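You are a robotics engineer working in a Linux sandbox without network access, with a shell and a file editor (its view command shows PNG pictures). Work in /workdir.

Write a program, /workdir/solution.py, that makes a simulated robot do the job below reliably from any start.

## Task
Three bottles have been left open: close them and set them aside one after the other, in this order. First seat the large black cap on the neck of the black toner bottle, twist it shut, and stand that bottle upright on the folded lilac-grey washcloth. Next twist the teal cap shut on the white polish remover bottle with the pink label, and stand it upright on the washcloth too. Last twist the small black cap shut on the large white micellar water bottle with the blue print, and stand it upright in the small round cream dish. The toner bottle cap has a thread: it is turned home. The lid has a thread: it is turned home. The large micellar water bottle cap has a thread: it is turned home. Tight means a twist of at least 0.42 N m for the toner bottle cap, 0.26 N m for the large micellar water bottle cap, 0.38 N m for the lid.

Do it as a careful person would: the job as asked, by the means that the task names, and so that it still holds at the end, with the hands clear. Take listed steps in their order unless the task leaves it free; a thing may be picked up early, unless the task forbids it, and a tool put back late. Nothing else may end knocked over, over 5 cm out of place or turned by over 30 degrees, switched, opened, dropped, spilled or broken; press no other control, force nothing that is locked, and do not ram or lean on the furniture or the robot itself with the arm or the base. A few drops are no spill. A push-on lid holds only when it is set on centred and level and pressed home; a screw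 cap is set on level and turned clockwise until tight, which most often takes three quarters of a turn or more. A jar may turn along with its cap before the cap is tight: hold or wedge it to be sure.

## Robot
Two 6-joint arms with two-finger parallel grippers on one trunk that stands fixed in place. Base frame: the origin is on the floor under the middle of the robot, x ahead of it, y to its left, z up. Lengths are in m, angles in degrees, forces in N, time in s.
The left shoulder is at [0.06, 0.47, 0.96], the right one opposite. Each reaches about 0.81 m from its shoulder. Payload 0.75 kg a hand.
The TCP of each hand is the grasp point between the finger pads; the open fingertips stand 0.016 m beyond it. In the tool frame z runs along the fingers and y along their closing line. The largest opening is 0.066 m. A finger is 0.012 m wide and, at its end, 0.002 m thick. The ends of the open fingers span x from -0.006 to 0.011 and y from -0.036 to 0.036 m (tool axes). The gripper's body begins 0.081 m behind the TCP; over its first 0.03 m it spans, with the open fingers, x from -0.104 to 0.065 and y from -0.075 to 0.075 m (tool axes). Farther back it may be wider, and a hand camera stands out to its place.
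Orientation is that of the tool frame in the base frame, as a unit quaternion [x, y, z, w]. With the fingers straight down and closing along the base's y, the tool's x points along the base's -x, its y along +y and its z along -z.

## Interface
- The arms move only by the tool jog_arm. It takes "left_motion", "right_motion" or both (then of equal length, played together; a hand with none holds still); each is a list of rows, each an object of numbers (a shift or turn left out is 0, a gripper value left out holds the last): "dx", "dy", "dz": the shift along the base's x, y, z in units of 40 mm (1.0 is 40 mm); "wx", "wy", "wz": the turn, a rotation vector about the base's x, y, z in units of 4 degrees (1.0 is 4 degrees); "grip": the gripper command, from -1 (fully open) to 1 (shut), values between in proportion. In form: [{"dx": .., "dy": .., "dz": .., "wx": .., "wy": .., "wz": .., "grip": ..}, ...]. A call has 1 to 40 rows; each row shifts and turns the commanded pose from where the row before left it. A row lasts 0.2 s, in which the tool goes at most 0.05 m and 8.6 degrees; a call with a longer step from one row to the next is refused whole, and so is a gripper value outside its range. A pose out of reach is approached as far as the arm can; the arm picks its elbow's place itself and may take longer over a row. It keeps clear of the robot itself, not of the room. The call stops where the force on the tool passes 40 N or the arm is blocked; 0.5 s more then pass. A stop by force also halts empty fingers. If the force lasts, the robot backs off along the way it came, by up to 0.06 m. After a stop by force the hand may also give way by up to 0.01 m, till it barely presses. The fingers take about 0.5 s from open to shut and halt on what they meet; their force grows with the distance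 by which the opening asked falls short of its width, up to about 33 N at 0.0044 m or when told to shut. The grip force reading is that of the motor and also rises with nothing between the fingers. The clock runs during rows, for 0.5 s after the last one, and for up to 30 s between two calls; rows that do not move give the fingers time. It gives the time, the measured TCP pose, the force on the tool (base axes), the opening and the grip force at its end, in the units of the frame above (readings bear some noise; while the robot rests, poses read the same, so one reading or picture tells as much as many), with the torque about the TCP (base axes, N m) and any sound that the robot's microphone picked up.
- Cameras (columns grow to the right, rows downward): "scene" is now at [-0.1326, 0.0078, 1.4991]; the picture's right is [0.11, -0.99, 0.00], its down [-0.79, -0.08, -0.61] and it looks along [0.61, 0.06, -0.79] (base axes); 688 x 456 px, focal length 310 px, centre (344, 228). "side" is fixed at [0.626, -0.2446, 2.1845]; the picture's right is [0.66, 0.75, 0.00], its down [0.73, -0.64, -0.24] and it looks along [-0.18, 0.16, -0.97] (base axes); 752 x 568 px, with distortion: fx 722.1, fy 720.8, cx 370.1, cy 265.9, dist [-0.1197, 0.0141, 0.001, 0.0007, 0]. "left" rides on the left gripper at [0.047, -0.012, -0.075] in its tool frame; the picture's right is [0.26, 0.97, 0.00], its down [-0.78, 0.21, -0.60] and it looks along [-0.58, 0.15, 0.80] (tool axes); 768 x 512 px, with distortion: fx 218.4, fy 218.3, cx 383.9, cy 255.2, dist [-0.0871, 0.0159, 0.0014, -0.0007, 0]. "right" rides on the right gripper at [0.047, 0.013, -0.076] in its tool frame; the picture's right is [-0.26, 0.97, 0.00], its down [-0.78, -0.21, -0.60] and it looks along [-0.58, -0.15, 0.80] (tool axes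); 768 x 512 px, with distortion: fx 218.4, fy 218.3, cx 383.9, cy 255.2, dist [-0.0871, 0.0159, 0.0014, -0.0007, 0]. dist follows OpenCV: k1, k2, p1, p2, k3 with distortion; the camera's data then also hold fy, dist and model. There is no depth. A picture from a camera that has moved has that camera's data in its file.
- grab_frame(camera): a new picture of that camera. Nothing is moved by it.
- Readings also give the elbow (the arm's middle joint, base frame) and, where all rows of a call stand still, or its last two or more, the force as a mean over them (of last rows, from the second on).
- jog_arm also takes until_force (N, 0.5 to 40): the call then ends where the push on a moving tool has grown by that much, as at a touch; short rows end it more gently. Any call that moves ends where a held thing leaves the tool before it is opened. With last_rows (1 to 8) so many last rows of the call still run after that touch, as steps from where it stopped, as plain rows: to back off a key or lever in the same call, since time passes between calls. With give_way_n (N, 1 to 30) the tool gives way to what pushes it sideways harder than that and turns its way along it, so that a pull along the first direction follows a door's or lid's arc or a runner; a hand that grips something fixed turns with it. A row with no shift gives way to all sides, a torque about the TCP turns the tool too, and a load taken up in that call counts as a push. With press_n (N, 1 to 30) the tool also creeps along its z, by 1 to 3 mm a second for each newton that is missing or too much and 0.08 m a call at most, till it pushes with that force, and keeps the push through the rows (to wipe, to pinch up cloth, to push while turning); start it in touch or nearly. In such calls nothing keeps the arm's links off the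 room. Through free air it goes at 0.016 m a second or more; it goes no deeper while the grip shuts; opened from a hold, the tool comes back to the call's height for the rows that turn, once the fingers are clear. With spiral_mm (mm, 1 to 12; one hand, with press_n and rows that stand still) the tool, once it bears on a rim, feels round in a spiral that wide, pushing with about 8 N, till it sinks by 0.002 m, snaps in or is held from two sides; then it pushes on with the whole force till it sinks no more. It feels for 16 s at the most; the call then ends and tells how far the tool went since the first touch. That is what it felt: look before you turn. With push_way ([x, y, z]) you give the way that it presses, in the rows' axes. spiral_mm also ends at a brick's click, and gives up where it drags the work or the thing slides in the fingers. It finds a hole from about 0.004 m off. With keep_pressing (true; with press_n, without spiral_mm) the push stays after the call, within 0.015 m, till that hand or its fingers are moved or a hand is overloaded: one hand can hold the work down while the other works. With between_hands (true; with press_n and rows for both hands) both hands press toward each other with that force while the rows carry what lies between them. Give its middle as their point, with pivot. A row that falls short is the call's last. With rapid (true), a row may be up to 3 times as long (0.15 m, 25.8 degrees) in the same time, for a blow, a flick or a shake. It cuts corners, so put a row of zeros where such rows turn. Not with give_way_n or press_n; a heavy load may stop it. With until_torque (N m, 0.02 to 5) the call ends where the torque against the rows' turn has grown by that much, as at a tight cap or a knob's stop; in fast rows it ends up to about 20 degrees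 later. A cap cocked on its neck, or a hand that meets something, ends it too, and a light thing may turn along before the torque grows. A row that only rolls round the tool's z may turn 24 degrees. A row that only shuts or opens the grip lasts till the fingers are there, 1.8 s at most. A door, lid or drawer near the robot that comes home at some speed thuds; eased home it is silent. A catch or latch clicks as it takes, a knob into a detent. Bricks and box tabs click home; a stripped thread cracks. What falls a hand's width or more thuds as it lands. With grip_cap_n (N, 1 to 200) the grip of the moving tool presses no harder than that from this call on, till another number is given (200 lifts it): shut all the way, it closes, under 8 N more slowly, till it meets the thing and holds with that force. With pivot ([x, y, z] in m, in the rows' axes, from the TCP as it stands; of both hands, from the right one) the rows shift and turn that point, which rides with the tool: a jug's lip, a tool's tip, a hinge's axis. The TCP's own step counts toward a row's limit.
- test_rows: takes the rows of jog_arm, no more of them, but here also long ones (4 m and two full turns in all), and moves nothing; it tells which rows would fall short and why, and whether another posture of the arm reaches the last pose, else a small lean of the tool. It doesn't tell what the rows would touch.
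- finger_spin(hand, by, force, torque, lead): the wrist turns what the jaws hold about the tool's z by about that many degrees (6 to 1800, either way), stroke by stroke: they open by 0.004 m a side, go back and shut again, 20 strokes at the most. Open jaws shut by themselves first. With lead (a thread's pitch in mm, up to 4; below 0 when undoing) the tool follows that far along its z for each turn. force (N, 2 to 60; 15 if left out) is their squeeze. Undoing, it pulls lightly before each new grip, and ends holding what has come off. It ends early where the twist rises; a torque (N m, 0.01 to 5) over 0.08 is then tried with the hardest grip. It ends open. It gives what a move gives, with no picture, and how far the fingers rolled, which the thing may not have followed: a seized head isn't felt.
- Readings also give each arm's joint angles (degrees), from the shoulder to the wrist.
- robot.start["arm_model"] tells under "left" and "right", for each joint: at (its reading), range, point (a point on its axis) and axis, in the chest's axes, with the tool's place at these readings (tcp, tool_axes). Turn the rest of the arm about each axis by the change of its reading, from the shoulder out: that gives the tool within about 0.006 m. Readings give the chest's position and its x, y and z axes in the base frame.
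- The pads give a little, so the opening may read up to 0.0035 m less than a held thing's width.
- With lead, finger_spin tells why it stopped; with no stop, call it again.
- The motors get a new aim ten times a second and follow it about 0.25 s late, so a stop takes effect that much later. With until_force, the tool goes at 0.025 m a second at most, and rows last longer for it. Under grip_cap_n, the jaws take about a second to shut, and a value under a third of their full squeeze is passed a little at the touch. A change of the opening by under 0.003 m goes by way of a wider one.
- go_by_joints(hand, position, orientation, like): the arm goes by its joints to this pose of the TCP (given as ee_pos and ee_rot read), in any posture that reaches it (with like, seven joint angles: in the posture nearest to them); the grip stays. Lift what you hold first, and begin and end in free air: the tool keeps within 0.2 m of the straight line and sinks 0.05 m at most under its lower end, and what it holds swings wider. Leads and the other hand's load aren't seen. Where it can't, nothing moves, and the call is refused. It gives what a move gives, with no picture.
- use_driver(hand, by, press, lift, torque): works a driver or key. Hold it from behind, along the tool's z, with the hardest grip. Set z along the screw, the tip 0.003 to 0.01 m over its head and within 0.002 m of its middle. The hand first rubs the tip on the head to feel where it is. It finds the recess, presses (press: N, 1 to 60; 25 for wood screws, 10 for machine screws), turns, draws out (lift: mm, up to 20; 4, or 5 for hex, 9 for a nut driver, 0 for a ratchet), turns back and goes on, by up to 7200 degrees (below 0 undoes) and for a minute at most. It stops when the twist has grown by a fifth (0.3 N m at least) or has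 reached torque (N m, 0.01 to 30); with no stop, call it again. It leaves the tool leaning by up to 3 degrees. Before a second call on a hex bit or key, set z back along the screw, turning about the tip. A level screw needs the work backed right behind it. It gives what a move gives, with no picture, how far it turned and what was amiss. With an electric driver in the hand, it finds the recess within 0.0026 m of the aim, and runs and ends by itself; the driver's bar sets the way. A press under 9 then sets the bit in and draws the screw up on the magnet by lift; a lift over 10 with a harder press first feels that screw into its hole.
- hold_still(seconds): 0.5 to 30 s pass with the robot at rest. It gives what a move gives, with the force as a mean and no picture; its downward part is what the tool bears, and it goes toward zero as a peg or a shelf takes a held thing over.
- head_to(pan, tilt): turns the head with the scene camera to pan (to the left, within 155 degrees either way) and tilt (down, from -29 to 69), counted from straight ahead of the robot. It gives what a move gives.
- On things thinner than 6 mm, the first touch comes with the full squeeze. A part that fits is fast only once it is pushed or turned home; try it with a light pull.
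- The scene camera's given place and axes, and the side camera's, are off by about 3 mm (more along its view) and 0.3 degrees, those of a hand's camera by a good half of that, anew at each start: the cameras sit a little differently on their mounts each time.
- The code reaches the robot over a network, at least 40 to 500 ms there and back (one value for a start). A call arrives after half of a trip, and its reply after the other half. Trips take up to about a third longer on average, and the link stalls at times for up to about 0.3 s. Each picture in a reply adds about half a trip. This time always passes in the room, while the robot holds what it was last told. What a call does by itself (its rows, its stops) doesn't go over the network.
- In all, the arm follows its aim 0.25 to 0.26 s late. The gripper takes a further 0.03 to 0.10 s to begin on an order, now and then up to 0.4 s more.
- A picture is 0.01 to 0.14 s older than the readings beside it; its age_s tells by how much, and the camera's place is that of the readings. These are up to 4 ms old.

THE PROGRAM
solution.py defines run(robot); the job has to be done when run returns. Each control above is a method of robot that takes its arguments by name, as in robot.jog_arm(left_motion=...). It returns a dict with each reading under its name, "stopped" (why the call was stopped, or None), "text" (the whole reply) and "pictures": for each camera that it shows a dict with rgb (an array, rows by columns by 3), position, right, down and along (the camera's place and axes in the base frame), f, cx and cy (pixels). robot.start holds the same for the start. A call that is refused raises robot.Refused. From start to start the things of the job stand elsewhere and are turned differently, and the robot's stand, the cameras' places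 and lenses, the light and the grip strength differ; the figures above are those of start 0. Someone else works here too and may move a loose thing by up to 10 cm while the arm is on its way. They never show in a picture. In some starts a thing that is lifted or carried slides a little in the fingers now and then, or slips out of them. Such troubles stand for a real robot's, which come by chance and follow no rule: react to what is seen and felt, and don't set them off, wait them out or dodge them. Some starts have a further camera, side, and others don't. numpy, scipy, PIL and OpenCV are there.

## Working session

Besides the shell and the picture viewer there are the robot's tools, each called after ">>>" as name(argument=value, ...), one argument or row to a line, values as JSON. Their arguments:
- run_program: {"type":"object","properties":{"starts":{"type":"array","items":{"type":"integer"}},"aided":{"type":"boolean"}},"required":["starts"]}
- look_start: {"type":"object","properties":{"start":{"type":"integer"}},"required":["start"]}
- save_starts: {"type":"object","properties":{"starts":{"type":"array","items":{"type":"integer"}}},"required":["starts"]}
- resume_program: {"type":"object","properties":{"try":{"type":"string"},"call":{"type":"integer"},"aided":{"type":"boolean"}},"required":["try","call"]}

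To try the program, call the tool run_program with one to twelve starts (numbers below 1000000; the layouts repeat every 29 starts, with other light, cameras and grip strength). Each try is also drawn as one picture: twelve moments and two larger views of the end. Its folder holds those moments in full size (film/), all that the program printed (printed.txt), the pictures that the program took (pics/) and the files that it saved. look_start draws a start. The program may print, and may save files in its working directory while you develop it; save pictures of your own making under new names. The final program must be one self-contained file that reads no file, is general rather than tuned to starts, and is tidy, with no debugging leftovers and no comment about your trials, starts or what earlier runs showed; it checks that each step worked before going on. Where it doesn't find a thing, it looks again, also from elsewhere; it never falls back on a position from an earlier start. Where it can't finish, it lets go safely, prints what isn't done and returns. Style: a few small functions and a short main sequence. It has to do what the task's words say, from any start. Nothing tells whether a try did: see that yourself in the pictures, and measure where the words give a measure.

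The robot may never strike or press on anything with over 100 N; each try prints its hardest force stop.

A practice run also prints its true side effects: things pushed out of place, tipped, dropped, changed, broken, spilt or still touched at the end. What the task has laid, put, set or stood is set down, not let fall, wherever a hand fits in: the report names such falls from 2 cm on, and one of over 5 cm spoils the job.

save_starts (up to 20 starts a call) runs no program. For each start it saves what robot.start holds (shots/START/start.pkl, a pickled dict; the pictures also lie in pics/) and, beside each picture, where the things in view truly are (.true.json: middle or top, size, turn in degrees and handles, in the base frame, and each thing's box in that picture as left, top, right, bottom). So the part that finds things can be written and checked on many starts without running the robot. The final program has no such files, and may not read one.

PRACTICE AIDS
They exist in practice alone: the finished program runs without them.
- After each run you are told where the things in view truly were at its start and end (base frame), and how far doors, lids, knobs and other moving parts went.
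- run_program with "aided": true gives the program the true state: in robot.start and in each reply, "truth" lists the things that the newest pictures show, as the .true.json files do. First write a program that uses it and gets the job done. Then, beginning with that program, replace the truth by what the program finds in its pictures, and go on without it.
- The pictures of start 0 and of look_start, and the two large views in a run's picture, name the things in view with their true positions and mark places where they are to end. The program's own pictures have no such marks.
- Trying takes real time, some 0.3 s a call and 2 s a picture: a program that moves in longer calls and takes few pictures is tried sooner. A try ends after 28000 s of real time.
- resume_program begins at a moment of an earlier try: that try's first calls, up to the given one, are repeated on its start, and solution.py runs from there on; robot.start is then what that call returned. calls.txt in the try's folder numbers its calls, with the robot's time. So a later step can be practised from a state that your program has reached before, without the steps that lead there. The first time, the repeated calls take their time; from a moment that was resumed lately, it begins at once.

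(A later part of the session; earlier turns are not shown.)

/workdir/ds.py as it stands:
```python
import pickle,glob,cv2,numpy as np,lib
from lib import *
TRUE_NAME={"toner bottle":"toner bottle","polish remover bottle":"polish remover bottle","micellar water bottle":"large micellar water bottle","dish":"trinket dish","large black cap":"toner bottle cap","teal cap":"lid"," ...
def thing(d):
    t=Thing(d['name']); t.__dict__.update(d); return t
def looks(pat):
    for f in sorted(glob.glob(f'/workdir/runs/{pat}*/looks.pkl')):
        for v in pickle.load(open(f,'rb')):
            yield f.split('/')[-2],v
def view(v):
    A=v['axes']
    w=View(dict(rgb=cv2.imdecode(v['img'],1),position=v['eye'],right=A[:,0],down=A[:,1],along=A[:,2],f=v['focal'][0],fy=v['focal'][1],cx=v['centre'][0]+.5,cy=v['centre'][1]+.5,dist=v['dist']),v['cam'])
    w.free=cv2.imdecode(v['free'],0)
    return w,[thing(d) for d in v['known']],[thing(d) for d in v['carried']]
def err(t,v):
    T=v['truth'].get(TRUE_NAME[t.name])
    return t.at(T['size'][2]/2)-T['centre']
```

```bash
cd /workdir && cat src/70_steps.py && cat mock.py
```

```text
def get_ready(world):
    """Clear the head's view, and find the counter and the washcloth. Each new try turns the head another way."""
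    pan, tilt = next(world.head_poses)
    world.robot.head_to(pan=pan, tilt=tilt)
    world.right.park()
    if not world.left.lean:
        world.left.move([0.33, 0.4, 1.1], roll=0, step=0.04)
        world.left.turn_sideways(PARKED["left"])
    view = world.picture("scene")
    counter = Counter(view)
    world.cloth.find(view, counter)
    world.counter = counter
    world.find([view], PLAIN_TO_SEE)


def survey(world):
    """Look over the counter, and search afresh for each thing that is not where it was."""
    views = [world.picture("scene")]
    world.cloth.find(views[0], world.counter)
    seen = world.update(views[0])
    for viewpoints in VIEWPOINTS:
        for *place, roll in viewpoints:
            world.right.move(world.counter.corner + world.counter.axes @ [*place, 0.25], 0, roll * DEG, step=0.04)
            views.append(world.picture("right"))
            seen |= world.update(views[-1])
        world.known = [thing for thing in world.known if thing in seen]
        world.find(views, 0)
        seen |= set(world.known)
        if not world.missing():
            return
    raise Trouble("not found: " + ", ".join(thing.name for thing in world.missing()))


def reach_for(world, arm, thing, lean, roll):
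    """Bring the fingers close round the thing, watching it on the way."""
    arm.busy_with = thing
    for stage in range(len(arm.way_in(thing)) - 1):
        arm.move(arm.way_in(thing)[stage], lean, roll)
        world.confirm(thing, arm.side, "right", "scene")
    arm.settle(arm.way_in(thing)[-2])
    world.confirm(thing, arm.side, "right", "scene")
    arm.settle(arm.way_in(thing)[-1])
    arm.grip(2 * thing.radius + 0.005)


def hold(world, bottle):
    """Grip the bottle from the side with the left hand."""
    reach_for(world, world.left, bottle, SIDE_LEAN, 0)
    world.left.clasp()


def pick_up(world, thing):
    """Grip the thing from above with the right hand, whose fingers centre it."""
    left, lean, roll = top_grip(world.right, thing, world.besides(thing))
    if left < 0:
        raise Trouble(f"there is no room to grip the {thing.name}")
    reach_for(world, world.right, thing, lean, roll)
    across = world.right.axes[:, 1]
    thing.pose[:3] += across * (across @ (world.right.tcp - thing.at(thing.grip_height)))
    world.attach(world.right, thing)
    world.right.clasp()


def let_go(arm):
    """Open the hand and draw it back."""
    arm.relax()
    arm.grip(arm.opening + 0.005, arm.opening + 0.011, FULL_OPENING)
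    for point in arm.way_out(arm.tcp):
        arm.move(point)
    arm.busy_with = None


def carry(world, arm, goal):
    """Carry the held thing to just above goal, and watch on the way how it sits in the fingers."""
    thing = arm.busy_with
    roll = top_grip(arm, thing.moved(goal), world.known, arm.lean)[2] if arm is world.right else 0
    corners = np.c_[route(world, arm, goal, roll), np.linspace(arm.roll, roll, 3)]
    for start, end in zip(corners[[0, 0, 0, 1]], corners[[0, 0, 1, 2]]):
        for *foot, rolled in np.linspace(start, end, int(length((end - start)[:3]) / 0.12) + 2)[1:]:
            if length(foot - thing.foot) > 0.005:
                arm.move(arm.tcp + foot - thing.foot, roll=rolled, step=0.012)
                arm.check_grip()
                world.inspect(thing)


def set_down(world, arm, place):
    """Lower the held thing on to a place until it bears there, and let go."""
    thing = arm.busy_with
    tcp = arm.tcp + place - thing.foot
    arm.settle([*tcp[:2], arm.tcp[2]], 0.003)
    arm.settle(tcp + 0.006 * Z, 0.0025)
    for _ in range(3):
        height = arm.tcp[2]
        arm.press()
        if height - arm.tcp[2] < 0.02:
            break
    world.carried()
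    world.note(thing, [*thing.foot[:2], place[2]])
    let_go(arm)


def bring(world, thing, choose_place, partner):
    """Move a thing with the right hand, unless it stands well already. A neighbour that is in the way goes first."""
    place = choose_place(world, thing, partner)
    neighbour = hindrance(world, thing)
    if neighbour and length(place - thing.foot) > 0:
        bring(world, neighbour, waiting_place, thing)
        place = choose_place(world, thing, partner)
    if length(place - thing.foot) > 0:
        pick_up(world, thing)
        carry(world, world.right, place)
        set_down(world, world.right, place)
        world.confirm(thing, "right", "scene")


def fetch_cap(world, bottle, cap):
    """Pick up the cap and hold it high beside the neck, where the camera sees both."""
    right = world.right
    pick_up(world, cap)
    right.move([*right.tcp[:2], TRAVEL_HEIGHT])
    beside = bottle.foot - 0.03 * right.outward(bottle.foot)
    right.move([*beside[:2], TRAVEL_HEIGHT], roll=FIRST_ROLL)
    right.check_grip()
    world.confirm(bottle, "right", "scene")


def way_to_neck(world, bottle, cap):
    """The way from the held cap's edge to the bottle's mouth. It points up once the cap is over the neck."""
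    world.carried()
    return bottle.at(bottle.mouth) - cap.foot


def feel_for_neck(world, bottle, cap):
    """Press the cap down; if it stays on the rim, slide it about until it sinks. Tells whether it sits on the thread."""
    for _ in range(2):
        world.right.press(way_to_neck(world, bottle, cap))
    if way_to_neck(world, bottle, cap)[2] < 0.004:
        world.right.press(spiral_mm=4.5)
    world.right.press()
    *aside, depth = way_to_neck(world, bottle, cap)
    return 0.007 < depth < HOME_DEPTH + 0.002 and length(aside) < 0.012


def seat(world, bottle, cap):
    """Set the cap on the neck of the held bottle."""
    right = world.right
    for _ in range(4):
        world.note(bottle, bottle.foot, [0.002, 0.002, 0.0005, DEG, DEG], bottle.axis)
        right.move(right.tcp + way_to_neck(world, bottle, cap) + 0.022 * Z - 0.025 * right.axes[:, 0], step=0.008)
        world.confirm(bottle, "right", "left")
        right.move(right.tcp + way_to_neck(world, bottle, cap) + 0.018 * Z, step=0.008)
        if not world.inspect(cap) or cap.axis[2] < np.cos(6 * DEG):
            raise Trouble(f"the {cap.name} has slipped")
        right.settle(right.tcp + way_to_neck(world, bottle, cap) + 0.005 * Z)
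        if feel_for_neck(world, bottle, cap):
            return
        right.move(right.tcp + (way_to_neck(world, bottle, cap)[2] + 0.022) * Z, step=0.008)
    raise Trouble(f"the {cap.name} did not go over the neck")


def tighten(arm, cap, twist):
    """Turn the cap clockwise until it takes the twist. If it jams early or never takes it, turn it off again."""
    first, reached = arm.roll, 0
    arm.spin(ROLL_LIMIT - first, press_n=LIGHT_PUSH, until_torque=0.15)
    if arm.roll - first > np.pi:
        for _ in range(min(12, int((ROLL_LIMIT - arm.roll) / (4 * DEG)))):
            arm.spin(4 * DEG)
            reached = max(reached, arm.twist - WRIST_FRICTION)
            if reached > twist + TWIST_MARGIN:
                break
    if reached < twist:
        arm.spin(-ROLL_LIMIT - arm.roll)
        raise Trouble(f"the {cap.name} did not screw home")


def close(world, bottle, cap, twist):
    """Close the bottle. The left hand keeps hold of it."""
    fetch_cap(world, bottle, cap)
    hold(world, bottle)
    seat(world, bottle, cap)
    tighten(world.right, cap, twist)
    world.join(bottle, cap)
    let_go(world.right)


def stand(world, bottle, spot):
    """Stand the closed bottle, which the left hand holds, at its spot."""
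    world.attach(world.left, bottle)
    carry(world, world.left, world.destination(spot))
    if spot == "dish":
        world.confirm(world.things[spot], "scene", "right")
    elif world.cloth.find(world.picture("scene"), world.counter):
        raise Trouble("the washcloth has been moved")
    set_down(world, world.left, world.destination(spot))


def work_on(world, bottle, cap, twist, spot):
    """Close one bottle, if it is still open, and set it aside."""
    bottle, cap = world.things[bottle], world.things.get(cap)
    if cap:
        bring(world, cap, pick_place, bottle)
    bring(world, bottle, work_place, cap)
    if cap:
        close(world, bottle, cap, twist)
    world.right.park()
    if not cap:
        hold(world, bottle)
    stand(world, bottle, spot)


def put_away(world, arm):
    """Set down on the counter what the hand carries. If that is gone, or stands already, just let go."""
    thing = arm.busy_with
    if thing in world.riding and arm.opening > 0.01 and arm.squeeze > FIRM_GRIP:
        arm.held_opening = arm.opening
        if not world.inspect(thing) or abs(thing.foot[2] - COUNTER_HEIGHT) > 0.003:
            place = free_place(world, arm)
            if length((place - thing.foot)[:2]) > 0.01:
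                carry(world, arm, place)
            return set_down(world, arm, place)
    if thing in world.riding:
        world.forget(thing)
    let_go(arm)


def free_hands(world):
    """Empty the hands and park them."""
    if world.left.busy_with and world.right.busy_with in world.riding:
        world.right.move(world.right.way_out(world.right.tcp)[0], step=0.008)
    for arm in (world.left, world.right):
        if arm.busy_with:
            put_away(world, arm)
        arm.park()


def is_done(world, bottle, cap, twist, spot):
    return cap not in world.things and length(world.things[bottle].foot - world.destination(spot)) < 0.03


def next_round(world, steps):
    """Take stock, leave in steps what is still to do, and do the first of them."""
    if not world.counter:
        get_ready(world)
    free_hands(world)
    survey(world)
    steps[:] = [step for step in JOB if not is_done(world, *step)]
    if steps:
        work_on(world, *steps[0])


def attempt(action, world, *more):
    try:
        action(world, *more)
    except (Trouble, world.robot.Refused) as trouble:
        print("Trouble:", trouble)


def run(robot):
    world, steps = World(robot), list(JOB)
    for _ in range(ROUNDS):
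        if steps:
            attempt(next_round, world, steps)
    attempt(free_hands, world)
    for bottle, cap, *_ in steps:
        print(f"Not done: the {bottle} is", "not closed" if cap in world.things else "closed, but was not seen at its place")
# kinematic mock: python3 mock.py first last [perturb seed]
import sys,json,glob,pickle,time,numpy as np,lib
from lib import *
from ds import TRUE_NAME
np.set_printoptions(precision=3,suppress=True)
class R:
    class Refused(Exception): pass
    def head_to(s,**k): pass
EV=[]; TRUE={}; ST={}
def truth(s):
    T={}
    for f in glob.glob(f'shots/{s}/pics/*.true.json'):
        d=json.load(open(f)); d=d if isinstance(d,list) else d.get('things',d)
        for t in d: T[t['name']]=t
    return T
def follow(a,path):
    w=ST['w']; prev=a.angles
    for q in path:
        for qq in np.linspace(prev,q,3)[1:]:
            a.angles=qq.copy(); w.carried()
            pts=np.vstack([filled(p)[::3] for p in hand_parts(a.side,a.opening)])@a.axes.T+a.tcp
            mates=[x.busy_with for x in w.arms.values()]
            for t in w.known:
                d=t.distance(pts).min() if t not in mates else 1
                if a.busy_with in w.riding and t not in mates and not(t.name=='dish' and length((t.foot-a.busy_with.foot)[:2])<.01): d=min(d,t.distance(a.busy_with.rings()).min())
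                if d<ST['min'][0]: ST['min']=(round(float(d),3),a.side,t.name[:3],sys._getframe(2).f_code.co_name)
        prev=q
    a.command=a.angles; ST['calls']+=1
def grip(a,*o): a.opening=o[-1] if o[-1]>0 else 2*a.busy_with.radius-.002; a.squeeze=33; ST['calls']+=1
def press(a,shift=None,**k): a.move(a.tcp-Z*(0.0055 if sys._getframe(1).f_code.co_name=='feel_for_neck' else 0.006))
def side(a,tcp): a.lean=SIDE_LEAN; a.angles=a.solve(tcp,a.lean,0,np.array([0, 0.3, 2, 0, -0.4, 0]))
def spin(a,angle,**k): a.angles[5]+=min(angle,250*DEG); a.twist=.7
Arm.sink=lambda a:a.move(a.tcp-Z*(0.017 if sys._getframe(1).f_code.co_name=='seat' else a.busy_with.foot[2]-sys._getframe(1).f_locals['place'][2]))
Arm.follow=follow; Arm.grip=grip; Arm.press=press; Arm.turn_sideways=side; Arm.spin=spin
World.picture=lambda w,c:None
World.update=World.check=lambda w,v:set(w.known)
World.inspect=lambda w,t,*a:bool(w.carried())
def find(w,v,l):
    ST['w']=w
    for t in w.missing(): w.note(t,TRUE[t.name])
World.find=find
_wi=World.__init__
def wi(w,r): _wi(w,r); ST['w']=w; w.left.located=w.right.located=True
World.__init__=wi
def ci(c,v): c.corner=ST['corner']; c.axes=turn(-45*DEG*Z)
Counter.__init__=ci
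def cl(c,v,k): c.middle=ST['cloth']; c.axes=turn(45*DEG*Z)
Cloth.find=cl
_pu=lib.pick_up
def pu(w,t):
    g=top_grip(w.right,t,w.besides(t)); EV.append(f'{t.name[:3]}(L{g[1]/DEG:.0f},{g[0]*1e3:.0f})'); _pu(w,t)
lib.pick_up=pu
_route=lib.route
def route(w,a,*k):
    r=_route(w,a,*k); m=w.counter.margin(along(r,10)).min(); EV.append(f'{a.side[0]}{length(r[0]-r[2])*1e3:.0f}^{(r[0,2]-.82)*1e3:.0f}'+(f'!{m*1e3:.0f}' if m<.015 else '')); return r
lib.route=route
lib.print=lambda *a:EV.append('['+' '.join(map(str,a))+']') if not EV or EV[-1]!='['+' '.join(map(str,a))+']' else 0
lib.ROUNDS=5
_h=lib.waiting_place
def h(*a):
    r=_h(*a)
    EV.append('WAY')
    return r
lib.waiting_place=h
LAY=[]
for s in range(29):
    T=truth(s)
    try: P={k:np.array([*T[v]['centre'][:2],.82]) for k,v in TRUE_NAME.items()}
    except KeyError: continue
    LAY.append((s,{k:p-P['large black cap'] for k,p in P.items()}))
GAP={(a,b):min(length(L[a]-L[b]) for _,L in LAY) for a in TRUE_NAME for b in TRUE_NAME if a<b}
for s in range(int(sys.argv[1]),int(sys.argv[2])+1):
    rng=np.random.default_rng(s); s0=s if s<1000 else LAY[rng.integers(len(LAY))][0]
    T=truth(s0); r=R(); r.start=pickle.load(open(f'shots/{s0}/start.pkl','rb')); EV.clear()
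    try: TRUE.update({k:np.array([*T[v]['centre'][:2],.82]) for k,v in TRUE_NAME.items()})
    except KeyError as e: print(s,'no truth',e); continue
    ST.update(corner=TRUE['large black cap']+[-.06,-.002,0],cloth=np.array([*T['washcloth']['centre'][:2],.829]),min=(1,),calls=0)
    while s>=1000:
        for k in TRUE:
            if 'cap' not in k: TRUE[k]=TRUE['large black cap']+LAY[rng.integers(len(LAY))][1][k]+rng.normal(0,.007,3)*[1,1,0]
        if all(length(TRUE[a]-TRUE[b])>min(g-.004,Thing(a).radius+Thing(b).radius+.02) for (a,b),g in GAP.items()): break
    if len(sys.argv)>3:
        rng=np.random.default_rng(s+100*int(sys.argv[3])); c=Counter(None)
        while 1:
            k=rng.choice(list(TRUE)); a=rng.uniform(0,6.28); d=rng.uniform(.04,.1)*np.array([np.cos(a),np.sin(a),0]); p=TRUE[k]+d
            if c.margin(p)>Thing(k).radius and all(length(p-q)>Thing(k).radius+Thing(j).radius+.015 for j,q in TRUE.items() if j!=k) and length(p-ST['cloth'])>.14+Thing(k).radius: break
        TRUE[k]=p; EV.append(f'<{k[:3]}{d[:2]}>')
    t0=time.time(); lib.run(r); print(s,f'{time.time()-t0:.0f}s',ST['min'],*EV,flush=True)
```

```bash
cd /workdir && cat src/40_arm.py src/50_world.py
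```

```text
def chain(side, angles):
    """TCP, tool axes and Jacobian of an arm."""
    point, axes, pivots = SHOULDER[side], np.eye(3), []
    for angle, axis, link in zip(angles, JOINT_AXES, LINKS):
        pivots.append((point, axes @ axis))
        axes = axes @ turn(axis * angle)
        point = point + axes @ link
    return point, axes, np.array([np.r_[np.cross(axis, point - at), axis] for at, axis in pivots]).T


def finger_parts(opening):
    """The fingers as convex parts in tool axes."""
    cuts = [grid(xs, (-0.001, thick), [z]) + Y * opening / 2 for xs, thick, z in (
        ((-0.006, 0.011), 0.003, 0.017), ((-0.014, 0.019), 0.022, -0.03),
        ((-0.02, 0.021), 0.044, -0.05), ((-0.03, 0.021), 0.044, -0.08))]
    return [np.vstack(cuts[i:i + 2]) * [1, sign, 1] for i in range(3) for sign in (1, -1)]


def hand_parts(side, opening):
    """The fingers, their rail, the hand's camera and the motor with its bracket."""
    return finger_parts(opening) + [
        grid((-0.033, 0.024), (-0.077, 0.077), (-0.11, -0.081)),
        grid((0.02, 0.065), (-0.03, 0.005) if side == "left" else (-0.005, 0.03), (-0.1, -0.062)),
        grid((-0.112, 0.025), (-0.03, 0.03), (-0.17, -0.095))]


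class Arm:
    """One arm. Its poses are the true ones: the readings corrected by the joint errors seen so far.

    The hand's attitude is given by lean (outward from straight down) and roll (about the fingers).
    """

    def __init__(self, robot, side, joint_error):
        self.robot, self.side, self.other = robot, side, None
        self.joint_error, self.mount_error = joint_error, np.zeros(3)
        self.mount_evidence = -(length(MOUNT_SHIFTS) / 0.012) ** 2
        self.read(robot.start)
        self.lean, self.busy_with, self.held_opening, self.located = 0, None, 0, False
        self.lead = (LEAD_GROWING + LEAD_SHRINKING) / 2
        self.command = self.angles + self.lead

    def read(self, reply):
        self.angles = np.delete(reply[self.side + "_joint angles"], 2) * DEG * JOINT_SIGN[self.side]
        tcp, _, jacobian = chain(self.side, self.angles)
        self.angles[:3] += np.linalg.solve(jacobian[:3, :3], reply[self.side + "_ee_pos"] - tcp)
        self.opening, self.elbow = reply[self.side + "_opening"], reply[self.side + "_elbow"]
        self.squeeze, self.twist = reply[self.side + "_finger_force"], reply[self.side + "_torque"][2]

    def first_covariance(self):
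        """The joints may be some degrees off, but in such a way that the fingertips start near their reading."""
        shifts = chain(self.side, self.angles)[2][:3] / 0.008
        return np.linalg.inv(np.diag(JOINT_SPREAD ** -2) + shifts.T @ shifts)

    @property
    def tcp(self):
        return chain(self.side, self.angles + self.joint_error)[0]

    @property
    def axes(self):
        return chain(self.side, self.angles + self.joint_error)[1]

    @property
    def roll(self):
        return 0 if self.side == "left" and self.lean else self.angles[5]

    def parts(self, camera):
        """The convex parts of the arm that a camera may see."""
        if camera == self.side:
            return [part @ self.axes.T + self.tcp for part in finger_parts(self.opening)]
        joints = SHOULDER[self.side], self.elbow, self.tcp - HAND_LENGTH * self.axes[:, 2]
        knobs = [grid(*[(-0.04, 0.04)] * 3) + joint for joint in joints]
        hand = [part @ self.axes.T + self.tcp for part in hand_parts(self.side, self.opening)]
        return hand + [np.vstack(knobs[:2]), np.vstack(knobs[1:])]

    def find_mount(self, view):
        """Learn how far the hand's camera is off its given place, by where it sees the dark open fingers."""
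        grey, shifts = view.image.mean(2), MOUNT_SHIFTS[:, None] - self.mount_error
        for sign in (1, -1):
            corners = FINGER_OUTLINE * [1, sign, 1]
            for start, end in zip(corners, corners[1:]):
                pixels = view.project((np.linspace(start, end, 12)[1:-1] - shifts) @ self.axes.T + self.tcp)
                outward = 0.7 * unit(np.gradient(pixels, axis=1))[..., ::-1] * [-1, 1]
                contrast = sample(grey, pixels + outward) - sample(grey, pixels - outward)
                self.mount_evidence += np.sqrt(np.abs(contrast) / 60).mean(1)
        self.mount_error = MOUNT_SHIFTS[np.argmax(self.mount_evidence)]

    def correct(self, view):
        """Put the hand's camera where it truly is. Returns its twist per change of the joint errors."""
        read_tcp, read_axes, _ = chain(self.side, self.angles)
        tcp, axes, jacobian = chain(self.side, self.angles + self.joint_error)
        change = axes @ read_axes.T
        view.eye = tcp + change @ (view.given[0] - read_tcp) + axes @ self.mount_error
        view.axes = change @ view.given[1]
        return twist_about(tcp) @ jacobian

    def least_lean(self, tcps):
        """How far the hand has to lean to reach these points."""
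        way = tcps - SHOULDER[self.side]
        far, reach = length(way), np.interp(tcps[..., 2], *WRIST_REACH)
        stretch = (far ** 2 + HAND_LENGTH ** 2 - reach ** 2) / (2 * far * HAND_LENGTH)
        return np.where(stretch < 1, np.arcsin(way[..., 2] / far) + np.arcsin(np.clip(stretch, -1, 1)), np.pi)

    def swept(self, tcps, lean, roll, opening):
        """Points all over the hand for each of these places of the TCP."""
        points = np.vstack([filled(part) for part in hand_parts(self.side, opening)])
        points = points[np.unique(np.round(points / 0.008) @ [1, 100, 10000], return_index=True)[1]]
        way = tcps - SHOULDER[self.side]
        angles = np.arctan2(way[:, 1], way[:, 0]), np.pi - np.maximum(lean, self.least_lean(tcps)), np.ones(len(way)) * roll
        return tcps[:, None] + points @ Rotation.from_euler("ZYZ", np.transpose(angles)).inv().as_matrix()

    def outward(self, point):
        return unit((point - SHOULDER[self.side]) * [1, 1, 0])

    def way_out(self, tcp):
        """The points by which the open hand draws back from there: the right one upward, the left one sideways."""
        if self.side == "right":
            return np.array([[*tcp[:2], TRAVEL_HEIGHT]])
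        distance = length((tcp - SHOULDER[self.side])[:2])
        near, far = (SHOULDER[self.side] + reach * self.outward(tcp) for reach in (max(0.46, distance - 0.06), 0.46))
        return np.array([[*near[:2], tcp[2] + 0.01], [*near[:2], SIDE_TRAVEL_HEIGHT], [*far[:2], SIDE_TRAVEL_HEIGHT]])

    def way_in(self, thing):
        """The points by which the open hand comes to grip a thing.
        The left hand holds a bottle as high as the right one leaves room for."""
        if self.side == "right":
            return np.array([*self.way_out(thing.foot), thing.at(thing.height + 0.032), thing.at(thing.grip_height)])
        tcp = thing.at(thing.mouth - 0.058)
        return np.array([*self.way_out(tcp)[::-1], tcp])

    def solve(self, tcp, lean, roll, angles):
        """The joint angles for a pose, starting from angles near them."""
        lean = max(lean, self.least_lean(tcp))
        up = np.array([-np.sin(lean) * np.cos(roll), np.sin(lean) * np.sin(roll), -np.cos(lean)])
        joint, angle = (5, roll) if self.side == "right" else (3, 0)
        angles, moving = angles.copy(), np.arange(6) != joint
        angles[joint] = angle
        for _ in range(30):
            point, axes, jacobian = chain(self.side, angles + self.joint_error)
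            miss = np.r_[tcp - point, np.cross(axes @ up, Z)[:2]]
            if length(miss) < 1e-5:
                return angles
            step = np.linalg.solve(jacobian[:5, moving], miss)
            angles[moving] += step * min(1, 0.3 / np.abs(step).max())
            angles[2] = max(angles[2], 20 * DEG)
        raise Trouble(f"the {self.side} hand cannot reach {np.round(tcp, 3)}")

    def jog(self, rows, **options):
        """Play rows. A call without options is meant to run to its end."""
        reply = self.robot.jog_arm(**{self.side + "_motion": rows}, **options)
        self.read(reply)
        self.other.read(reply)
        if reply["stopped"] or "out of reach" in reply["text"]:
            self.command = self.angles
            if not options:
                raise Trouble(reply["stopped"] or f"the {self.side} hand is at the end of its reach")

    def send(self, commands, **options):
        """Run through commanded joint angles."""
        rows = []
        for command in commands:
            (tcp, axes, _), (new_tcp, new_axes, _) = chain(self.side, self.command), chain(self.side, command)
            row = np.r_[(new_tcp - tcp) / 0.04, Rotation.from_matrix(new_axes @ axes.T).as_rotvec() / (4 * DEG)]
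            parts = int(max(length(row[:3]) / 1.2, length(row[3:]) / 2.13)) + 1
            rows += [dict(zip(("dx", "dy", "dz", "wx", "wy", "wz"), (row / parts).tolist()))] * parts
            self.command = command
        for first in range(0, len(rows), 40):
            self.jog(rows[first:first + 40], **options)

    def follow(self, path):
        """Run through joint angles, with each command ahead of its joint by what friction holds back.
        What is still missing at the end is made up in the next move."""
        commands = []
        for angles, change in zip(path, np.diff([self.angles, *path], axis=0) * len(path)):
            self.lead = np.select([change > 0.04 * DEG, change < -0.04 * DEG], [LEAD_GROWING, LEAD_SHRINKING], self.lead)
            commands.append(angles + self.lead)
        self.send(commands)
        self.lead = np.clip(self.command - self.angles, LEAD_SHRINKING, LEAD_GROWING)
        self.command = self.angles + self.lead

    def spin(self, angle, **options):
        """Roll the wrist alone."""
        count = min(40, int(abs(angle) / (8 * DEG)) + 1)
        self.send(np.linspace(self.command, self.command + np.eye(6)[5] * angle, count + 1)[1:], **options)

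    def move(self, tcp, lean=None, roll=None, step=0.02):
        """Go there in a straight line."""
        start = np.r_[self.tcp, self.lean, self.roll]
        goal = np.r_[tcp, self.lean if lean is None else lean, self.roll if roll is None else roll]
        count = int(max(length((goal - start)[:3]) / step, length((goal - start)[3:]) / (7 * DEG))) + 1
        path = [self.angles]
        for pose in np.linspace(start, goal, count + 1)[1:]:
            path.append(self.solve(pose[:3], *pose[3:], path[-1]))
        self.lean = goal[3]
        self.follow(path[1:])

    def settle(self, tcp, within=0.0015):
        """Go there, and repeat short moves until the TCP rests near enough."""
        for _ in range(5):
            if length((tcp - self.tcp) * [1, 1, 0.6]) < within:
                break
            self.move(tcp, step=0.008)
            if length(tcp - self.tcp) > 0.025:
                raise Trouble(f"something is in the way of the {self.side} hand")

    def park(self):
        self.move(PARKED[self.side], SIDE_LEAN * (self.side == "left"), 0, step=0.04)

    def press(self, shift=0 * Z, **options):
        """Push down lightly for a moment, shifting sideways. That leaves the command at the height of the hand.
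        The shoulder's slack is taken up first, or the hand would tilt."""
        slack = LEAD_GROWING[1] - 0.5 * DEG - (self.command - self.angles)[1]
        if slack > 0:
            self.send([self.command + slack * np.eye(6)[1]])
        rows = [{"dx": shift[0] / 0.04 / 12, "dy": shift[1] / 0.04 / 12}] * 12
        self.jog(rows, press_n=LIGHT_PUSH, push_way=[0, 0, -1], **options)
        tcp, _, jacobian = chain(self.side, self.command)
        shift = np.r_[shift[:2], (chain(self.side, self.angles)[0] - tcp)[2]]
        self.command = self.command + np.linalg.inv(jacobian)[:, :3] @ shift

    def relax(self):
        """Stop pushing."""
        self.lead = (LEAD_GROWING + LEAD_SHRINKING) / 2
        self.follow([self.angles] * 2)

    def turn_sideways(self, tcp):
        """Change to the posture in which the hand points outward."""
        self.lean = SIDE_LEAN
        self.command = self.solve(tcp, self.lean, self.roll, np.array([0, 0.3, 2, 0, -0.4, 0])) + self.lead
        tcp, axes, _ = chain(self.side, self.command)
        like = np.insert(self.command * JOINT_SIGN[self.side] / DEG, 2, 0)
        orientation = Rotation.from_matrix(axes).as_quat().tolist()
        self.read(self.robot.go_by_joints(hand=self.side, position=tcp.tolist(), orientation=orientation, like=like.tolist()))

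    def grip(self, *openings):
        self.jog([{"grip": float(np.clip(1 - 2 * opening / FULL_OPENING, -1, 1))} for opening in openings] + [{}])

    def clasp(self):
        """Shut the fingers gently on what is between them."""
        width = 2 * self.busy_with.radius
        self.grip(width, 0)
        self.held_opening = width - PAD_GIVE
        self.check_grip()
        self.relax()

    def check_grip(self):
        if self.squeeze < FIRM_GRIP:
            self.grip(0)
        if self.squeeze < FIRM_GRIP or abs(self.opening - self.held_opening) > 0.0045:
            raise Trouble(f"the {self.side} hand has no firm hold of the {self.busy_with.name}")


class World:
    """What is known of the things, the arms' errors and the head camera's error, with its covariance."""

    def __init__(self, robot):
        self.robot, self.random, self.head_poses = robot, np.random.default_rng(0), itertools.cycle(HEAD_POSES)
        self.slots = {"right": slice(0, 6), "left": slice(6, 12), "scene": slice(12, 18)}
        self.slots.update({name: slice(18 + 5 * i, 23 + 5 * i) for i, name in enumerate(THINGS)})
        spread = np.r_[np.zeros(12), [0.003] * 3, [0.3 * DEG] * 3, np.tile(STANDING, len(THINGS))]
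        self.state, self.covariance = np.zeros(len(spread)), np.diag(spread ** 2)
        self.arms = {side: Arm(robot, side, self.state[self.slots[side]]) for side in SHOULDER}
        self.left, self.right = self.arms["left"], self.arms["right"]
        self.left.other, self.right.other = self.right, self.left
        for side, arm in self.arms.items():
            self.covariance[self.slots[side], self.slots[side]] = arm.first_covariance()
        self.things = {name: Thing(name) for name in THINGS}
        for name, thing in self.things.items():
            thing.pose = self.state[self.slots[name]]
        self.known, self.riding, self.counter, self.cloth = [], {}, None, Cloth()

    def note(self, thing, foot, spread=STANDING, axis=Z):
        """Start a thing afresh at a place."""
        slot = self.slots[thing.name]
        thing.put(foot, axis)
        self.covariance[slot, :] = self.covariance[:, slot] = 0
        self.covariance[slot, slot] = np.diag(np.array(spread) ** 2)
        self.forget(thing)
        self.known.append(thing)

    def forget(self, thing):
        self.riding.pop(thing, None)
        if thing in self.known:
            self.known.remove(thing)

    def loosen(self, name, spread):
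        index = self.slots[name].start + np.arange(len(spread))
        self.covariance[index, index] += np.array(spread) ** 2

    def correct(self, view):
        if view.camera in self.arms:
            return self.arms[view.camera].correct(view)
        error = self.state[self.slots["scene"]]
        view.eye, view.axes = view.given[0] + error[:3], turn(error[3:]) @ view.given[1]
        return twist_about(view.eye)

    def picture(self, camera):
        view = View(self.robot.grab_frame(camera=camera)["pictures"][camera], camera)
        self.correct(view)
        if camera in self.arms and self.arms[camera].opening > FULL_OPENING - 0.001:
            self.arms[camera].find_mount(view)
            self.correct(view)
        view.hide(self.arms.values())
        return view

    def attach(self, arm, thing):
        """From now on the thing rides with the hand."""
        self.forget(thing)
        self.riding[thing] = arm, (thing.foot - arm.tcp) @ arm.axes, thing.axis @ arm.axes

    def carried(self):
        """The things that ride with a hand, at their present places."""
        for thing, (arm, foot, axis) in self.riding.items():
            thing.put(arm.tcp + arm.axes @ foot, arm.axes @ axis)
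        return list(self.riding)

    def in_view(self, view):
        return [thing for thing in self.known if view.contour(thing, self.known + self.carried())[4] > 0.2]

    def guess_error(self, view):
        """Search for the joint errors that lay all outlines on their edges, by scattering ever finer round the best."""
        contours = [view.contour(thing, self.known) for thing in self.known]
        points, normals, weights = (np.concatenate([contour[k] for contour in contours])[::3] for k in (0, 2, 3))
        slot, motion = self.slots[view.camera], twist_about(-view.eye) @ self.correct(view)
        best = np.zeros((1, 6))
        for count, scale, blur in ((20000, 1.3, 3), (6000, 0.25, 2), (3000, 0.1, 1.5), (2000, 0.04, 1)):
            errors = self.random.choice(best, count)
            errors += scale * self.random.multivariate_normal(np.zeros(6), self.covariance[slot, slot], count)
            twists = errors @ motion.T
            places = (points - view.eye - twists[:, None, :3]) @ turn(twists[:, 3:]) + view.eye
            best = errors[np.argsort(view.agreement(view.edge_field(blur), places, normals, weights))[-count // 100:]]
        return best[-1]

    def adjust(self, view, things, start, covariance):
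        """Fit the camera and the things to a picture together, held by a prior. Returns the covariance after it."""
        others, prior = self.known + self.carried(), np.linalg.inv(covariance)
        for reach in (8, 6, 4, 3, 2, 2) if view.camera in self.arms else (3, 2, 2):
            motion, blocks = self.correct(view), []
            for thing in things:
                offsets, slopes, clarity, weights = view.measure(thing, others, reach)
                rows = np.zeros((len(offsets), len(start)))
                rows[:, self.slots[view.camera]] = -slopes @ motion
                rows[:, self.slots[thing.name]] = slopes @ twist_about(thing.foot)[:, :5]
                blocks.append((rows, offsets, weights * clarity))
            step, information = robust_step(*map(np.concatenate, zip(*blocks)), prior, self.state - start, reach)
            self.state += step
        self.correct(view)
        return np.linalg.inv(information)

    def update(self, view):
        """Learn from the things that fit a picture, and return them. To locate a hand, most have to fit."""
        arm = self.arms.get(view.camera)
        if arm:
            self.loosen(view.camera, np.array([0.06, 0.06, 0.08, 0.15, 0.15, 0.15]) * DEG)
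        for thing in self.known:
            self.loosen(thing.name, [0.0003] * 2)
        others, before, guess, least = self.known + self.carried(), self.state.copy(), 0, 1
        used = self.in_view(view)
        if used and arm and not arm.located:
            guess, least = self.guess_error(view), max(2, len(used) // 2 + 1)
        while len(used) >= least:
            self.state[self.slots[view.camera]] += guess
            covariance = self.adjust(view, used, before, self.covariance)
            matches = [view.match(thing, others) for thing in used]
            if min(matches) > GOOD_MATCH:
                self.covariance = covariance
                if arm:
                    arm.located = True
                return set(used)
            del used[np.argmin(matches)]
            self.state[:] = before
        self.correct(view)
        return set()

    def check(self, view):
        """Learn from a picture, and return the things that are seen where they should be."""
        seen = self.update(view)
        if view.camera in self.arms and not self.arms[view.camera].located:
            raise Trouble(f"the {view.camera} hand's camera does not tell where that hand is")
        for thing in self.in_view(view):
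            if thing not in seen and not thing.closed:
                self.trace(thing, view)
        return seen

    def trace(self, thing, view):
        """Search for a thing that fails to show. If it turns up elsewhere, the plan no longer holds."""
        for source in (self.picture("scene"), view):
            foot = self.locate(thing, [source], 0.2 * 0.75 ** len(thing.marks))
            if foot is not None and length(foot - thing.foot) < 0.015:
                return
            if foot is not None and length(foot - thing.foot) < 0.13:
                self.note(thing, foot)
                raise Trouble(f"the {thing.name} has been moved")

    def confirm(self, thing, *cameras):
        if not any(thing in self.check(self.picture(camera)) for camera in cameras):
            raise Trouble(f"the {thing.name} is not where it was")

    def inspect(self, thing):
        """Measure how a carried thing sits in the fingers, and tell whether it was seen.
        If only the opening shows that it has slid, it is taken to hang as low as it can."""
        arm = self.riding[thing][0]
        view = self.picture("right" if arm is self.right else "scene")
        self.check(view)
        view.hide([arm])
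        others, expected, found = self.known + self.carried(), thing.pose.copy(), []
        least, most = np.maximum(0, thing.held_between(arm.opening) - (arm.tcp - thing.foot) @ thing.axis)
        for shift in np.r_[grid([0], [0], -np.arange(least, most + 0.001, 0.005)), ring(0.002, 4) - least * Z]:
            thing.pose[:] = expected + [*shift, 0, 0]
            match = fit(view, thing, [0.0015] * 3 + [3 * DEG] * 2, others)
            found.append((match - 0.5 * length(thing.foot - expected[:3]) / thing.height, match, thing.pose.copy()))
        _, match, thing.pose[:] = max(found, key=lambda item: item[0])
        if match <= GOOD_MATCH:
            thing.pose[:] = expected
            thing.pose[2] -= max(least, min(most, expected[2] - COUNTER_HEIGHT)) if least else 0
        self.attach(arm, thing)
        return match > GOOD_MATCH

    def missing(self):
        return [thing for thing in self.things.values() if thing not in self.known and thing not in self.riding]

    def besides(self, *things):
        return [thing for thing in self.known if thing not in things]

    def destination(self, spot):
        """Where a bottle is to stand: in the dish, or at a spot along the washcloth."""
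        return self.things[spot].at(DISH_FLOOR) if spot == "dish" else self.cloth.middle + spot * self.cloth.axes[:, 0]

    def join(self, bottle, cap):
        self.forget(self.things.pop(cap.name))
        bottle.wear(cap)

    def locate(self, thing, views, least):
        """Where the views show a thing, if the best place is like it enough and its outline fits there."""
        others = self.besides(thing) + self.carried()
        likeness, foot = search(views, self.counter, thing, others)
        twin = thing.moved(foot)
        sizes = np.sqrt([view.contour(twin, others)[3].sum() for view in views]) + 1e-9
        matches = [fit(views[i], twin, [0.006, 0.006, 0.001, DEG, DEG], others) for i in np.argsort(sizes)]
        if likeness > least and np.average(matches, weights=np.sort(sizes)) > GOOD_MATCH:
            return np.array([*twin.at(thing.height / 2)[:2], COUNTER_HEIGHT])
        return None

    def find(self, views, least):
        """Search the views for the missing things."""
        for thing in self.missing():
            foot = self.locate(thing, views, least)
            if foot is not None:
                self.note(thing, foot)
```

```bash
cd /workdir && cat build.sh final.sh && ls dev && cat dev/* | head -120 && cat src/35_find.py && ls runs | tail -30
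```

```text
cd /workdir; cat src/*.py > lib.py; cat src/*.py dev/debug.py > solution.py; python3 -c "import lib"
cd /workdir; python3 - <<'P'
import glob
open('solution.py','w').write(''.join(open(f).read() for f in sorted(glob.glob('src/*.py'))).rstrip('\n')+'\n')
P
base0.py
debug.py
e1.py
e2.py
e3.py
e4.py
exp_big.py
exp_seat.py
import pickle, time
import numpy as np, cv2
from scipy.spatial.transform import Rotation as Rot
np.set_printoptions(precision=4, suppress=True, linewidth=200)
LOG=[]
SH={'left':np.array([.06,.47,.96]),'right':np.array([.06,-.47,.96])}
def frame(yaw, pitch=90, roll=0):
    """fingers head along yaw, pitched down; roll 0 = tool x down/back"""
    base=np.array([[0,0,1],[0,1,0],[-1,0,0.]])
    return Rot.from_euler('ZY',[yaw,pitch],degrees=True)*Rot.from_matrix(base)*Rot.from_euler('z',roll,degrees=True)
def heading(h,p): d=np.array(p[:2])-SH[h][:2]; return np.degrees(np.arctan2(d[1],d[0]))
class Arm:
    def __init__(s,robot,h):
        s.r=robot; s.h=h; s.last=robot.start; s.sync()
    def sync(s):
        s.cp=s.p.copy(); s.cR=s.R
    @property
    def p(s): return np.array(s.last[s.h+'_ee_pos'])
    @property
    def R(s): return Rot.from_quat(s.last[s.h+'_ee_rot'])
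    def rows(s,d,w,n,grip=None):
        r=dict(zip(('dx','dy','dz','wx','wy','wz'),map(float,np.r_[np.array(d)/.04,np.array(w)/4]/n)))
        if grip is not None: r['grip']=grip
        return [dict(r) for _ in range(n)]
    def jog(s,rows,tag='',**k):
        s.last=s.r.jog_arm(**{s.h+'_motion':rows},**k); s.show(tag); return s.last
    def show(s,tag):
        l=s.last;h=s.h
        print(f"{l['t']:6.1f} {h[0]} {tag} p",s.p,'e',((s.p-s.cp)*1e3).round(1),'r',(s.R*s.cR.inv()).as_rotvec(degrees=True).round(1),'F',l[h+'_ft_force'],'T',l[h+'_torque'],'o',l[h+'_opening'],l[h+'_finger_force'],'q',l[h+'_joint angles'],l['stopped'] or '',{k:v for k,v in l.items() if k not in s.r.start})
    def to(s,p=None,R=None,grip=None,v=.03,w=7,tag='',**k):
        p=s.cp if p is None else np.array(p,float); R=s.cR if R is None else R
        d=p-s.cp; rv=(R*s.cR.inv()).as_rotvec(degrees=True)
        n=int(min(40,max(1,np.ceil(np.linalg.norm(d)/v),np.ceil(np.linalg.norm(rv)/w))))
        s.cp=p;s.cR=R
        return s.jog(s.rows(d,rv,n,grip),tag,**k)
def snap(robot,cam,tag=''):
    r=robot.grab_frame(camera=cam); r['tag']=tag; LOG.append(r); return r
def save(): pickle.dump(LOG,open('log.pkl','wb'))
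def truth(r): return {t['name']:t for t in r.get('truth',[])}


# ---- development only ----
import pickle, functools, traceback
np.set_printoptions(precision=4, suppress=True, linewidth=220)
TRUE_NAME={"toner bottle":"toner bottle","polish remover bottle":"polish remover bottle","micellar water bottle":"large micellar water bottle","dish":"trinket dish","large black cap":"toner bottle cap","teal cap":"lid","small black cap":"large micellar water bottle cap"}
EXTRA=False; VIEWS=[]; TRUTH={}; LOG=[]; NCALL=[0]; LOGF=open('log.txt','w',buffering=1)
def say(*a): print(*a,file=LOGF)
def mm(v): return (np.asarray(v)*1e3).round(1)
class Spy:
    def __init__(s,robot): s.r=robot; s.start=robot.start; s.Refused=robot.Refused; s.take(robot.start)
    def take(s,r):
        for t in r.get('truth',[]):
            o=TRUTH.get(t['name']); TRUTH[t['name']]=dict(t,n=NCALL[0])
            if 'left_ee_pos' in r: s.hands=[np.array(r[h+'_ee_pos']) for h in ('left','right')]
            if o and 'centre' in t and length(np.subtract(t['centre'],o['centre']))>0.005 and min(length(h-t['centre']) for h in s.hands)>0.1: say(f'#{NCALL[0]} MOVED',t['name'],o['centre'],f"(#{o['n']})",t['centre'],t.get('tilt'))
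    def __getattr__(s,name):
        def call(**k):
            r=getattr(s.r,name)(**k); NCALL[0]+=1; s.take(r)
            if name=='grab_frame': return r
            h=k.get('hand') or ('left' if 'left_motion' in k else 'right')
            opts=' '.join(f"{a[0].upper()}{len(b)}{'g' if 'grip' in b[0] else ''}" if 'motion' in a else f'{a}={b}' for a,b in k.items() if a not in('hand','position','orientation','like'))
            extra=[l for l in r['text'].split('\n') if l.split(':')[0] not in s.start and 'joints allow' not in l and 'mean force' not in l and 'stops so far' not in l]
            say(f"#{NCALL[0]} {r['t']:.0f}s {name if name!='jog_arm' else ''}{opts} p",r[h+'_ee_pos'],'F',r[h+'_ft_force'],'T',r[h+'_torque'],'o',r[h+'_opening'],r[h+'_finger_force'],'q',r[h+'_joint angles'][4:],*extra,*(['STOP',r['stopped']] if r['stopped'] else []))
            return r
        return call
def error_of(t):
    T=TRUTH.get(TRUE_NAME[t.name])
    if not T: return ''
    return f"err{mm(t.at(T['size'][2]/2)-T['centre'])} yaw {T['yaw']:.0f} tilt {T['tilt']} z{T['foot_top_z']}"+('' if T['n']>=NCALL[0] else f" (at #{T['n']})")
def draw(view,things,tag=''):
    im=(view.image*(.75+.25*view.free[...,None])).astype(np.uint8); im=cv2.resize(im,None,fx=2,fy=2,interpolation=cv2.INTER_CUBIC)
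    for t in things:
        for u in view.contour(t,things)[1]:
            cv2.circle(im,tuple(np.round((u*2+.5)*16).astype(int).tolist()),8,(0,255,0),-1,cv2.LINE_AA,4)
    cv2.imwrite(f'fit_{NCALL[0]:03d}_{view.camera}{tag}.jpg',im[:,:,::-1],[1,80])
_update=World.update
def update(self,view,*a,**k):
    arm=self.arms.get(view.camera); p0=arm.tcp if arm else view.eye; R0=view.axes
    m={}
    def match(t,o=()): m[t]=View.match(view,t,o); return m[t]
    view.match=match; r=_update(self,view,*a,**k); self.last_view=view; del view.match
    say(f'#{NCALL[0]} LOOK',view.camera,'shift',mm((arm.tcp if arm else view.eye)-p0),Rotation.from_matrix(view.axes@R0.T).as_rotvec(degrees=True).round(1),' '.join(f'{t.name[:3]}={v:.2f}' for t,v in m.items()),*(((arm.joint_error/DEG).round(1),mm(arm.mount_error)) if arm else ()))
    draw(view,self.known+self.carried())
    record(self,view)
    return r
def record(self,view):
    VIEWS.append(dict(n=NCALL[0],cam=view.camera,eye=view.eye,axes=view.axes,focal=view.focal,centre=view.centre,dist=view.dist,img=cv2.imencode('.png',view.image.astype(np.uint8),[16,1])[1],free=cv2.imencode('.png',view.free)[1],known=copy.deepcopy(self.known),carried=copy.deepcopy(self.carried()),truth=dict(TRUTH),tcp={k:(a.tcp,a.axes,a.opening) for k,a in self.arms.items()}))
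World.update=update
_inspect=World.inspect
def inspect(self,thing,*a):
    ok=_inspect(self,thing,*a); arm,f,ax=self.riding[thing]; o=self.known+self.carried()
    say('  HELD',thing.name,ok,f'{self.last_view.match(thing,o):.2f}',mm(f),ax.round(3),'foot',thing.foot,error_of(thing)); draw(self.last_view,o)
    if arm is self.left and EXTRA:
        v=self.picture('left'); record(self,v); draw(v,o)
    return ok
World.inspect=inspect
_follow=Arm.follow
def follow(self,path,touching=False):
    q0=self.angles.copy(); c0=self.command.copy(); _follow(self,path)
    LOG.append((NCALL[0],self.side,q0,c0,np.array(path),self.angles.copy(),touching,self.opening))
    say('     miss',mm(self.tcp-chain(self.side,path[-1]+self.joint_error)[0]),((self.angles-path[-1])/DEG).round(2))
Arm.follow=follow
_search=search
def search(views,counter,thing,others):
    r=_search(views,counter,thing,others); say('  SEARCH',thing.name,len(views),round(r[0],3),r[1],error_of(thing.moved(r[1])))
    if len(views)>1: pickle.dump(([{k:(v.astype(np.uint8) if k=='image' else v) for k,v in w.__dict__.items() if k!='directions'} for w in views],counter.__dict__),open(f'views_{NCALL[0]:03d}.pkl','wb'))
    return r
LOST=[]
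def save_world(w):
    d=dict(state=w.state,cov=w.covariance,arms={k:{x:(y.name if isinstance(y,Thing) else y) for x,y in a.__dict__.items() if x not in('robot','other','joint_error')} for k,a in w.arms.items()},things={k:{x:y for x,y in t.__dict__.items() if x!='pose'} for k,t in w.things.items()},known=[t.name for t in w.known],riding={t.name:(r[0].side,*r[1:]) for t,r in w.riding.items()},counter=w.counter.__dict__,cloth=w.cloth and w.cloth.__dict__)
    pickle.dump(d,open(f'world_{NCALL[0]:03d}.pkl','wb'))
def load_world(robot,path):
    d=pickle.load(open(path,'rb')); w=World(robot); w.state[:]=d['state']; w.covariance=d['cov']
    w.things={k:w.things[k] for k in d['things']}
    for k,v in d['things'].items(): w.things[k].__dict__.update(v)
    for k,v in d['arms'].items(): w.arms[k].__dict__.update(v); w.arms[k].busy_with=w.things.get(v['busy_with'])
    w.known=[w.things[k] for k in d['known']]; w.riding={w.things[k]:(w.arms[r[0]],*r[1:]) for k,r in d['riding'].items()}
    w.counter=Counter.__new__(Counter); w.counter.__dict__.update(d['counter']); w.cloth=Cloth.__new__(Cloth); w.cloth.__dict__.update(d['cloth'] or {})
    return w
def traced(f):
class Counter:
    """The counter top, found by its corner: it is light against the dark cupboard below."""

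    def __init__(self, view):
        light = np.log(cv2.GaussianBlur(view.image[..., 2], (0, 0), 1) + 10)
        steps = np.linspace(0.01, 0.3, 20)
        inner, outer = (np.r_[grid([side], steps), grid(steps, [side])] - COUNTER_THICKNESS * Z for side in (0.005, -0.005))
        corners = grid(np.arange(0.1, 0.45, 0.004), np.arange(-0.3, 0.15, 0.004), [COUNTER_HEIGHT])
        found = []
        for axes in turn(np.outer(np.arange(-55, -34, 2) * DEG, Z)):
            inside, outside = (corners[:, None] + points @ axes.T for points in (inner, outer))
            seen = view.at(view.free, inside) * view.at(view.free, outside)
            score = (np.clip(view.at(light, inside) - view.at(light, outside), -1, 1.5) * seen).mean(1)
            found.append((score.max(), corners[score.argmax()], axes))
        score, self.corner, self.axes = max(found, key=lambda item: item[0])
        if score < 0.4:
            raise Trouble("the counter was not found")

    def margin(self, points):
        """How far the points are from the counter's edges and from the sink."""
        flat = ((points - self.corner) @ self.axes)[..., :2]
        return np.minimum(flat.min(-1), (length((flat - SINK_MIDDLE) / SINK_RADII) - 1) * SINK_RADII.mean())

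    def places(self, step, margin):
        """Places on the near side of the sink."""
        flat = grid(np.arange(0, 0.5, step), np.arange(0, 0.4, step))
        places = flat[flat[:, :2].min(1) < 0.22] @ self.axes.T + self.corner
        return places[self.margin(places) > margin]


def colour_maps(view, counter):
    """How strongly (0 to 1) each pixel shows each colour, with the counter taken as grey."""
    places = counter.places(0.01, 0.01)
    grey = np.median([*view.at(view.image, places)[view.at(view.free, places) > 0], view.image.mean((0, 1))], 0)
    red, green, blue = np.log((cv2.GaussianBlur(view.image, (0, 0), 0.8) + 3) / (grey + 3)).transpose(2, 0, 1)
    light = (red + green + blue) / 3
    pale = light > -0.6
    lilac = np.clip(pale * (np.minimum(red, blue) - green) / 0.035, 0, 1)
    maps = {"black": -light / 0.9, "dim": 0.4 - light / 0.4, "white": 0.1 + light / 0.3 - 0.5 * lilac,
            "teal": (green - red) / 0.15, "cream": pale * (red - blue) / 0.15, "lilac": lilac,
            "bluish": pale * (0.6 + (blue - red) / 0.08), "reddish": pale * (0.6 + (red - blue) / 0.08)}
    return {name: np.where(view.free, np.clip(value, 0, 1), UNSEEN).astype(np.float32) for name, value in maps.items()}


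class Cloth:
    """The washcloth, found by its colour."""

    def __init__(self):
        self.middle, self.axes = 0 * Z, np.eye(3)

    def find(self, view, counter):
        """Tells whether it lies clearly elsewhere than it was thought to."""
        lilac = colour_maps(view, counter)["lilac"]
        middles = grid(np.arange(-0.03, 0.2, 0.005), np.arange(0.2, 0.6, 0.005), [CLOTH_THICKNESS])
        middles = middles @ counter.axes.T + counter.corner
        sheet = grid(*(np.arange(0.005, size, 0.01) - size / 2 for size in CLOTH_SIZE))
        found = []
        for axes in counter.axes @ turn(np.outer(np.arange(60, 121, 5) * DEG, Z)):
            score = view.at(lilac, middles[:, None] + sheet @ axes.T).mean(1)
            found.append((score.max(), middles[score.argmax()], axes))
        score, middle, axes = max(found, key=lambda item: item[0])
        if self.middle.any() and score < view.at(lilac, self.middle + sheet @ self.axes.T).mean() + 0.12:
            return False
        if score < UNSEEN + 0.1:
            raise Trouble("the washcloth was not found")
        self.middle, self.axes = middle, axes
        return True

    def distance(self, point):
        return (np.abs((point - self.middle) @ self.axes)[:2] - CLOTH_SIZE / 2).max()


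def search(views, counter, thing, others):
    """Look all over the counter for a thing. Returns how like it the best place is, and that place."""
    steps, places = np.arange(-0.0135, 0.015, 0.003), counter.places(0.03, -0.015)
    shifts = grid(steps, steps) @ counter.axes.T
    feet, scores = places[:, None] + shifts, np.zeros((len(places), len(shifts)))
    for view in copy.deepcopy(views):
        for other in others:
            view.cover(other.rings(0.003))
        field, colours = view.edge_field(1.0), colour_maps(view, counter)
        for i, place in enumerate(places):
            points, _, normals, weights, shown = view.contour(thing.moved(place))
            if shown > 0.3:
                score = view.agreement(field, shifts[:, None] + points[::2], normals[::2], weights[::2]) * shown
                for colour, radius, height in thing.marks:
                    score *= view.at(colours[colour], feet[i, :, None] + (ring(radius, 10) + height * Z) / 1000).mean(1)
                scores[i] += score / len(views)
    scores *= counter.margin(feet) > 0
    return scores.max(), feet.reshape(-1, 3)[scores.argmax()]


033_start54
033_start61
034_start2000
034_start2001
034_start2002
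034_start2003
034_start2004
034_start2005
034_start2006
034_start2007
034_start2008
034_start2009
034_start2010
034_start2011
035_start2004
035_start2005
035_start2006
035_start2008
037_start2012
037_start2013
037_start2014
037_start2015
037_start2016
037_start2017
037_start2018
037_start2019
037_start2020
037_start2021
037_start2022
037_start2023
```

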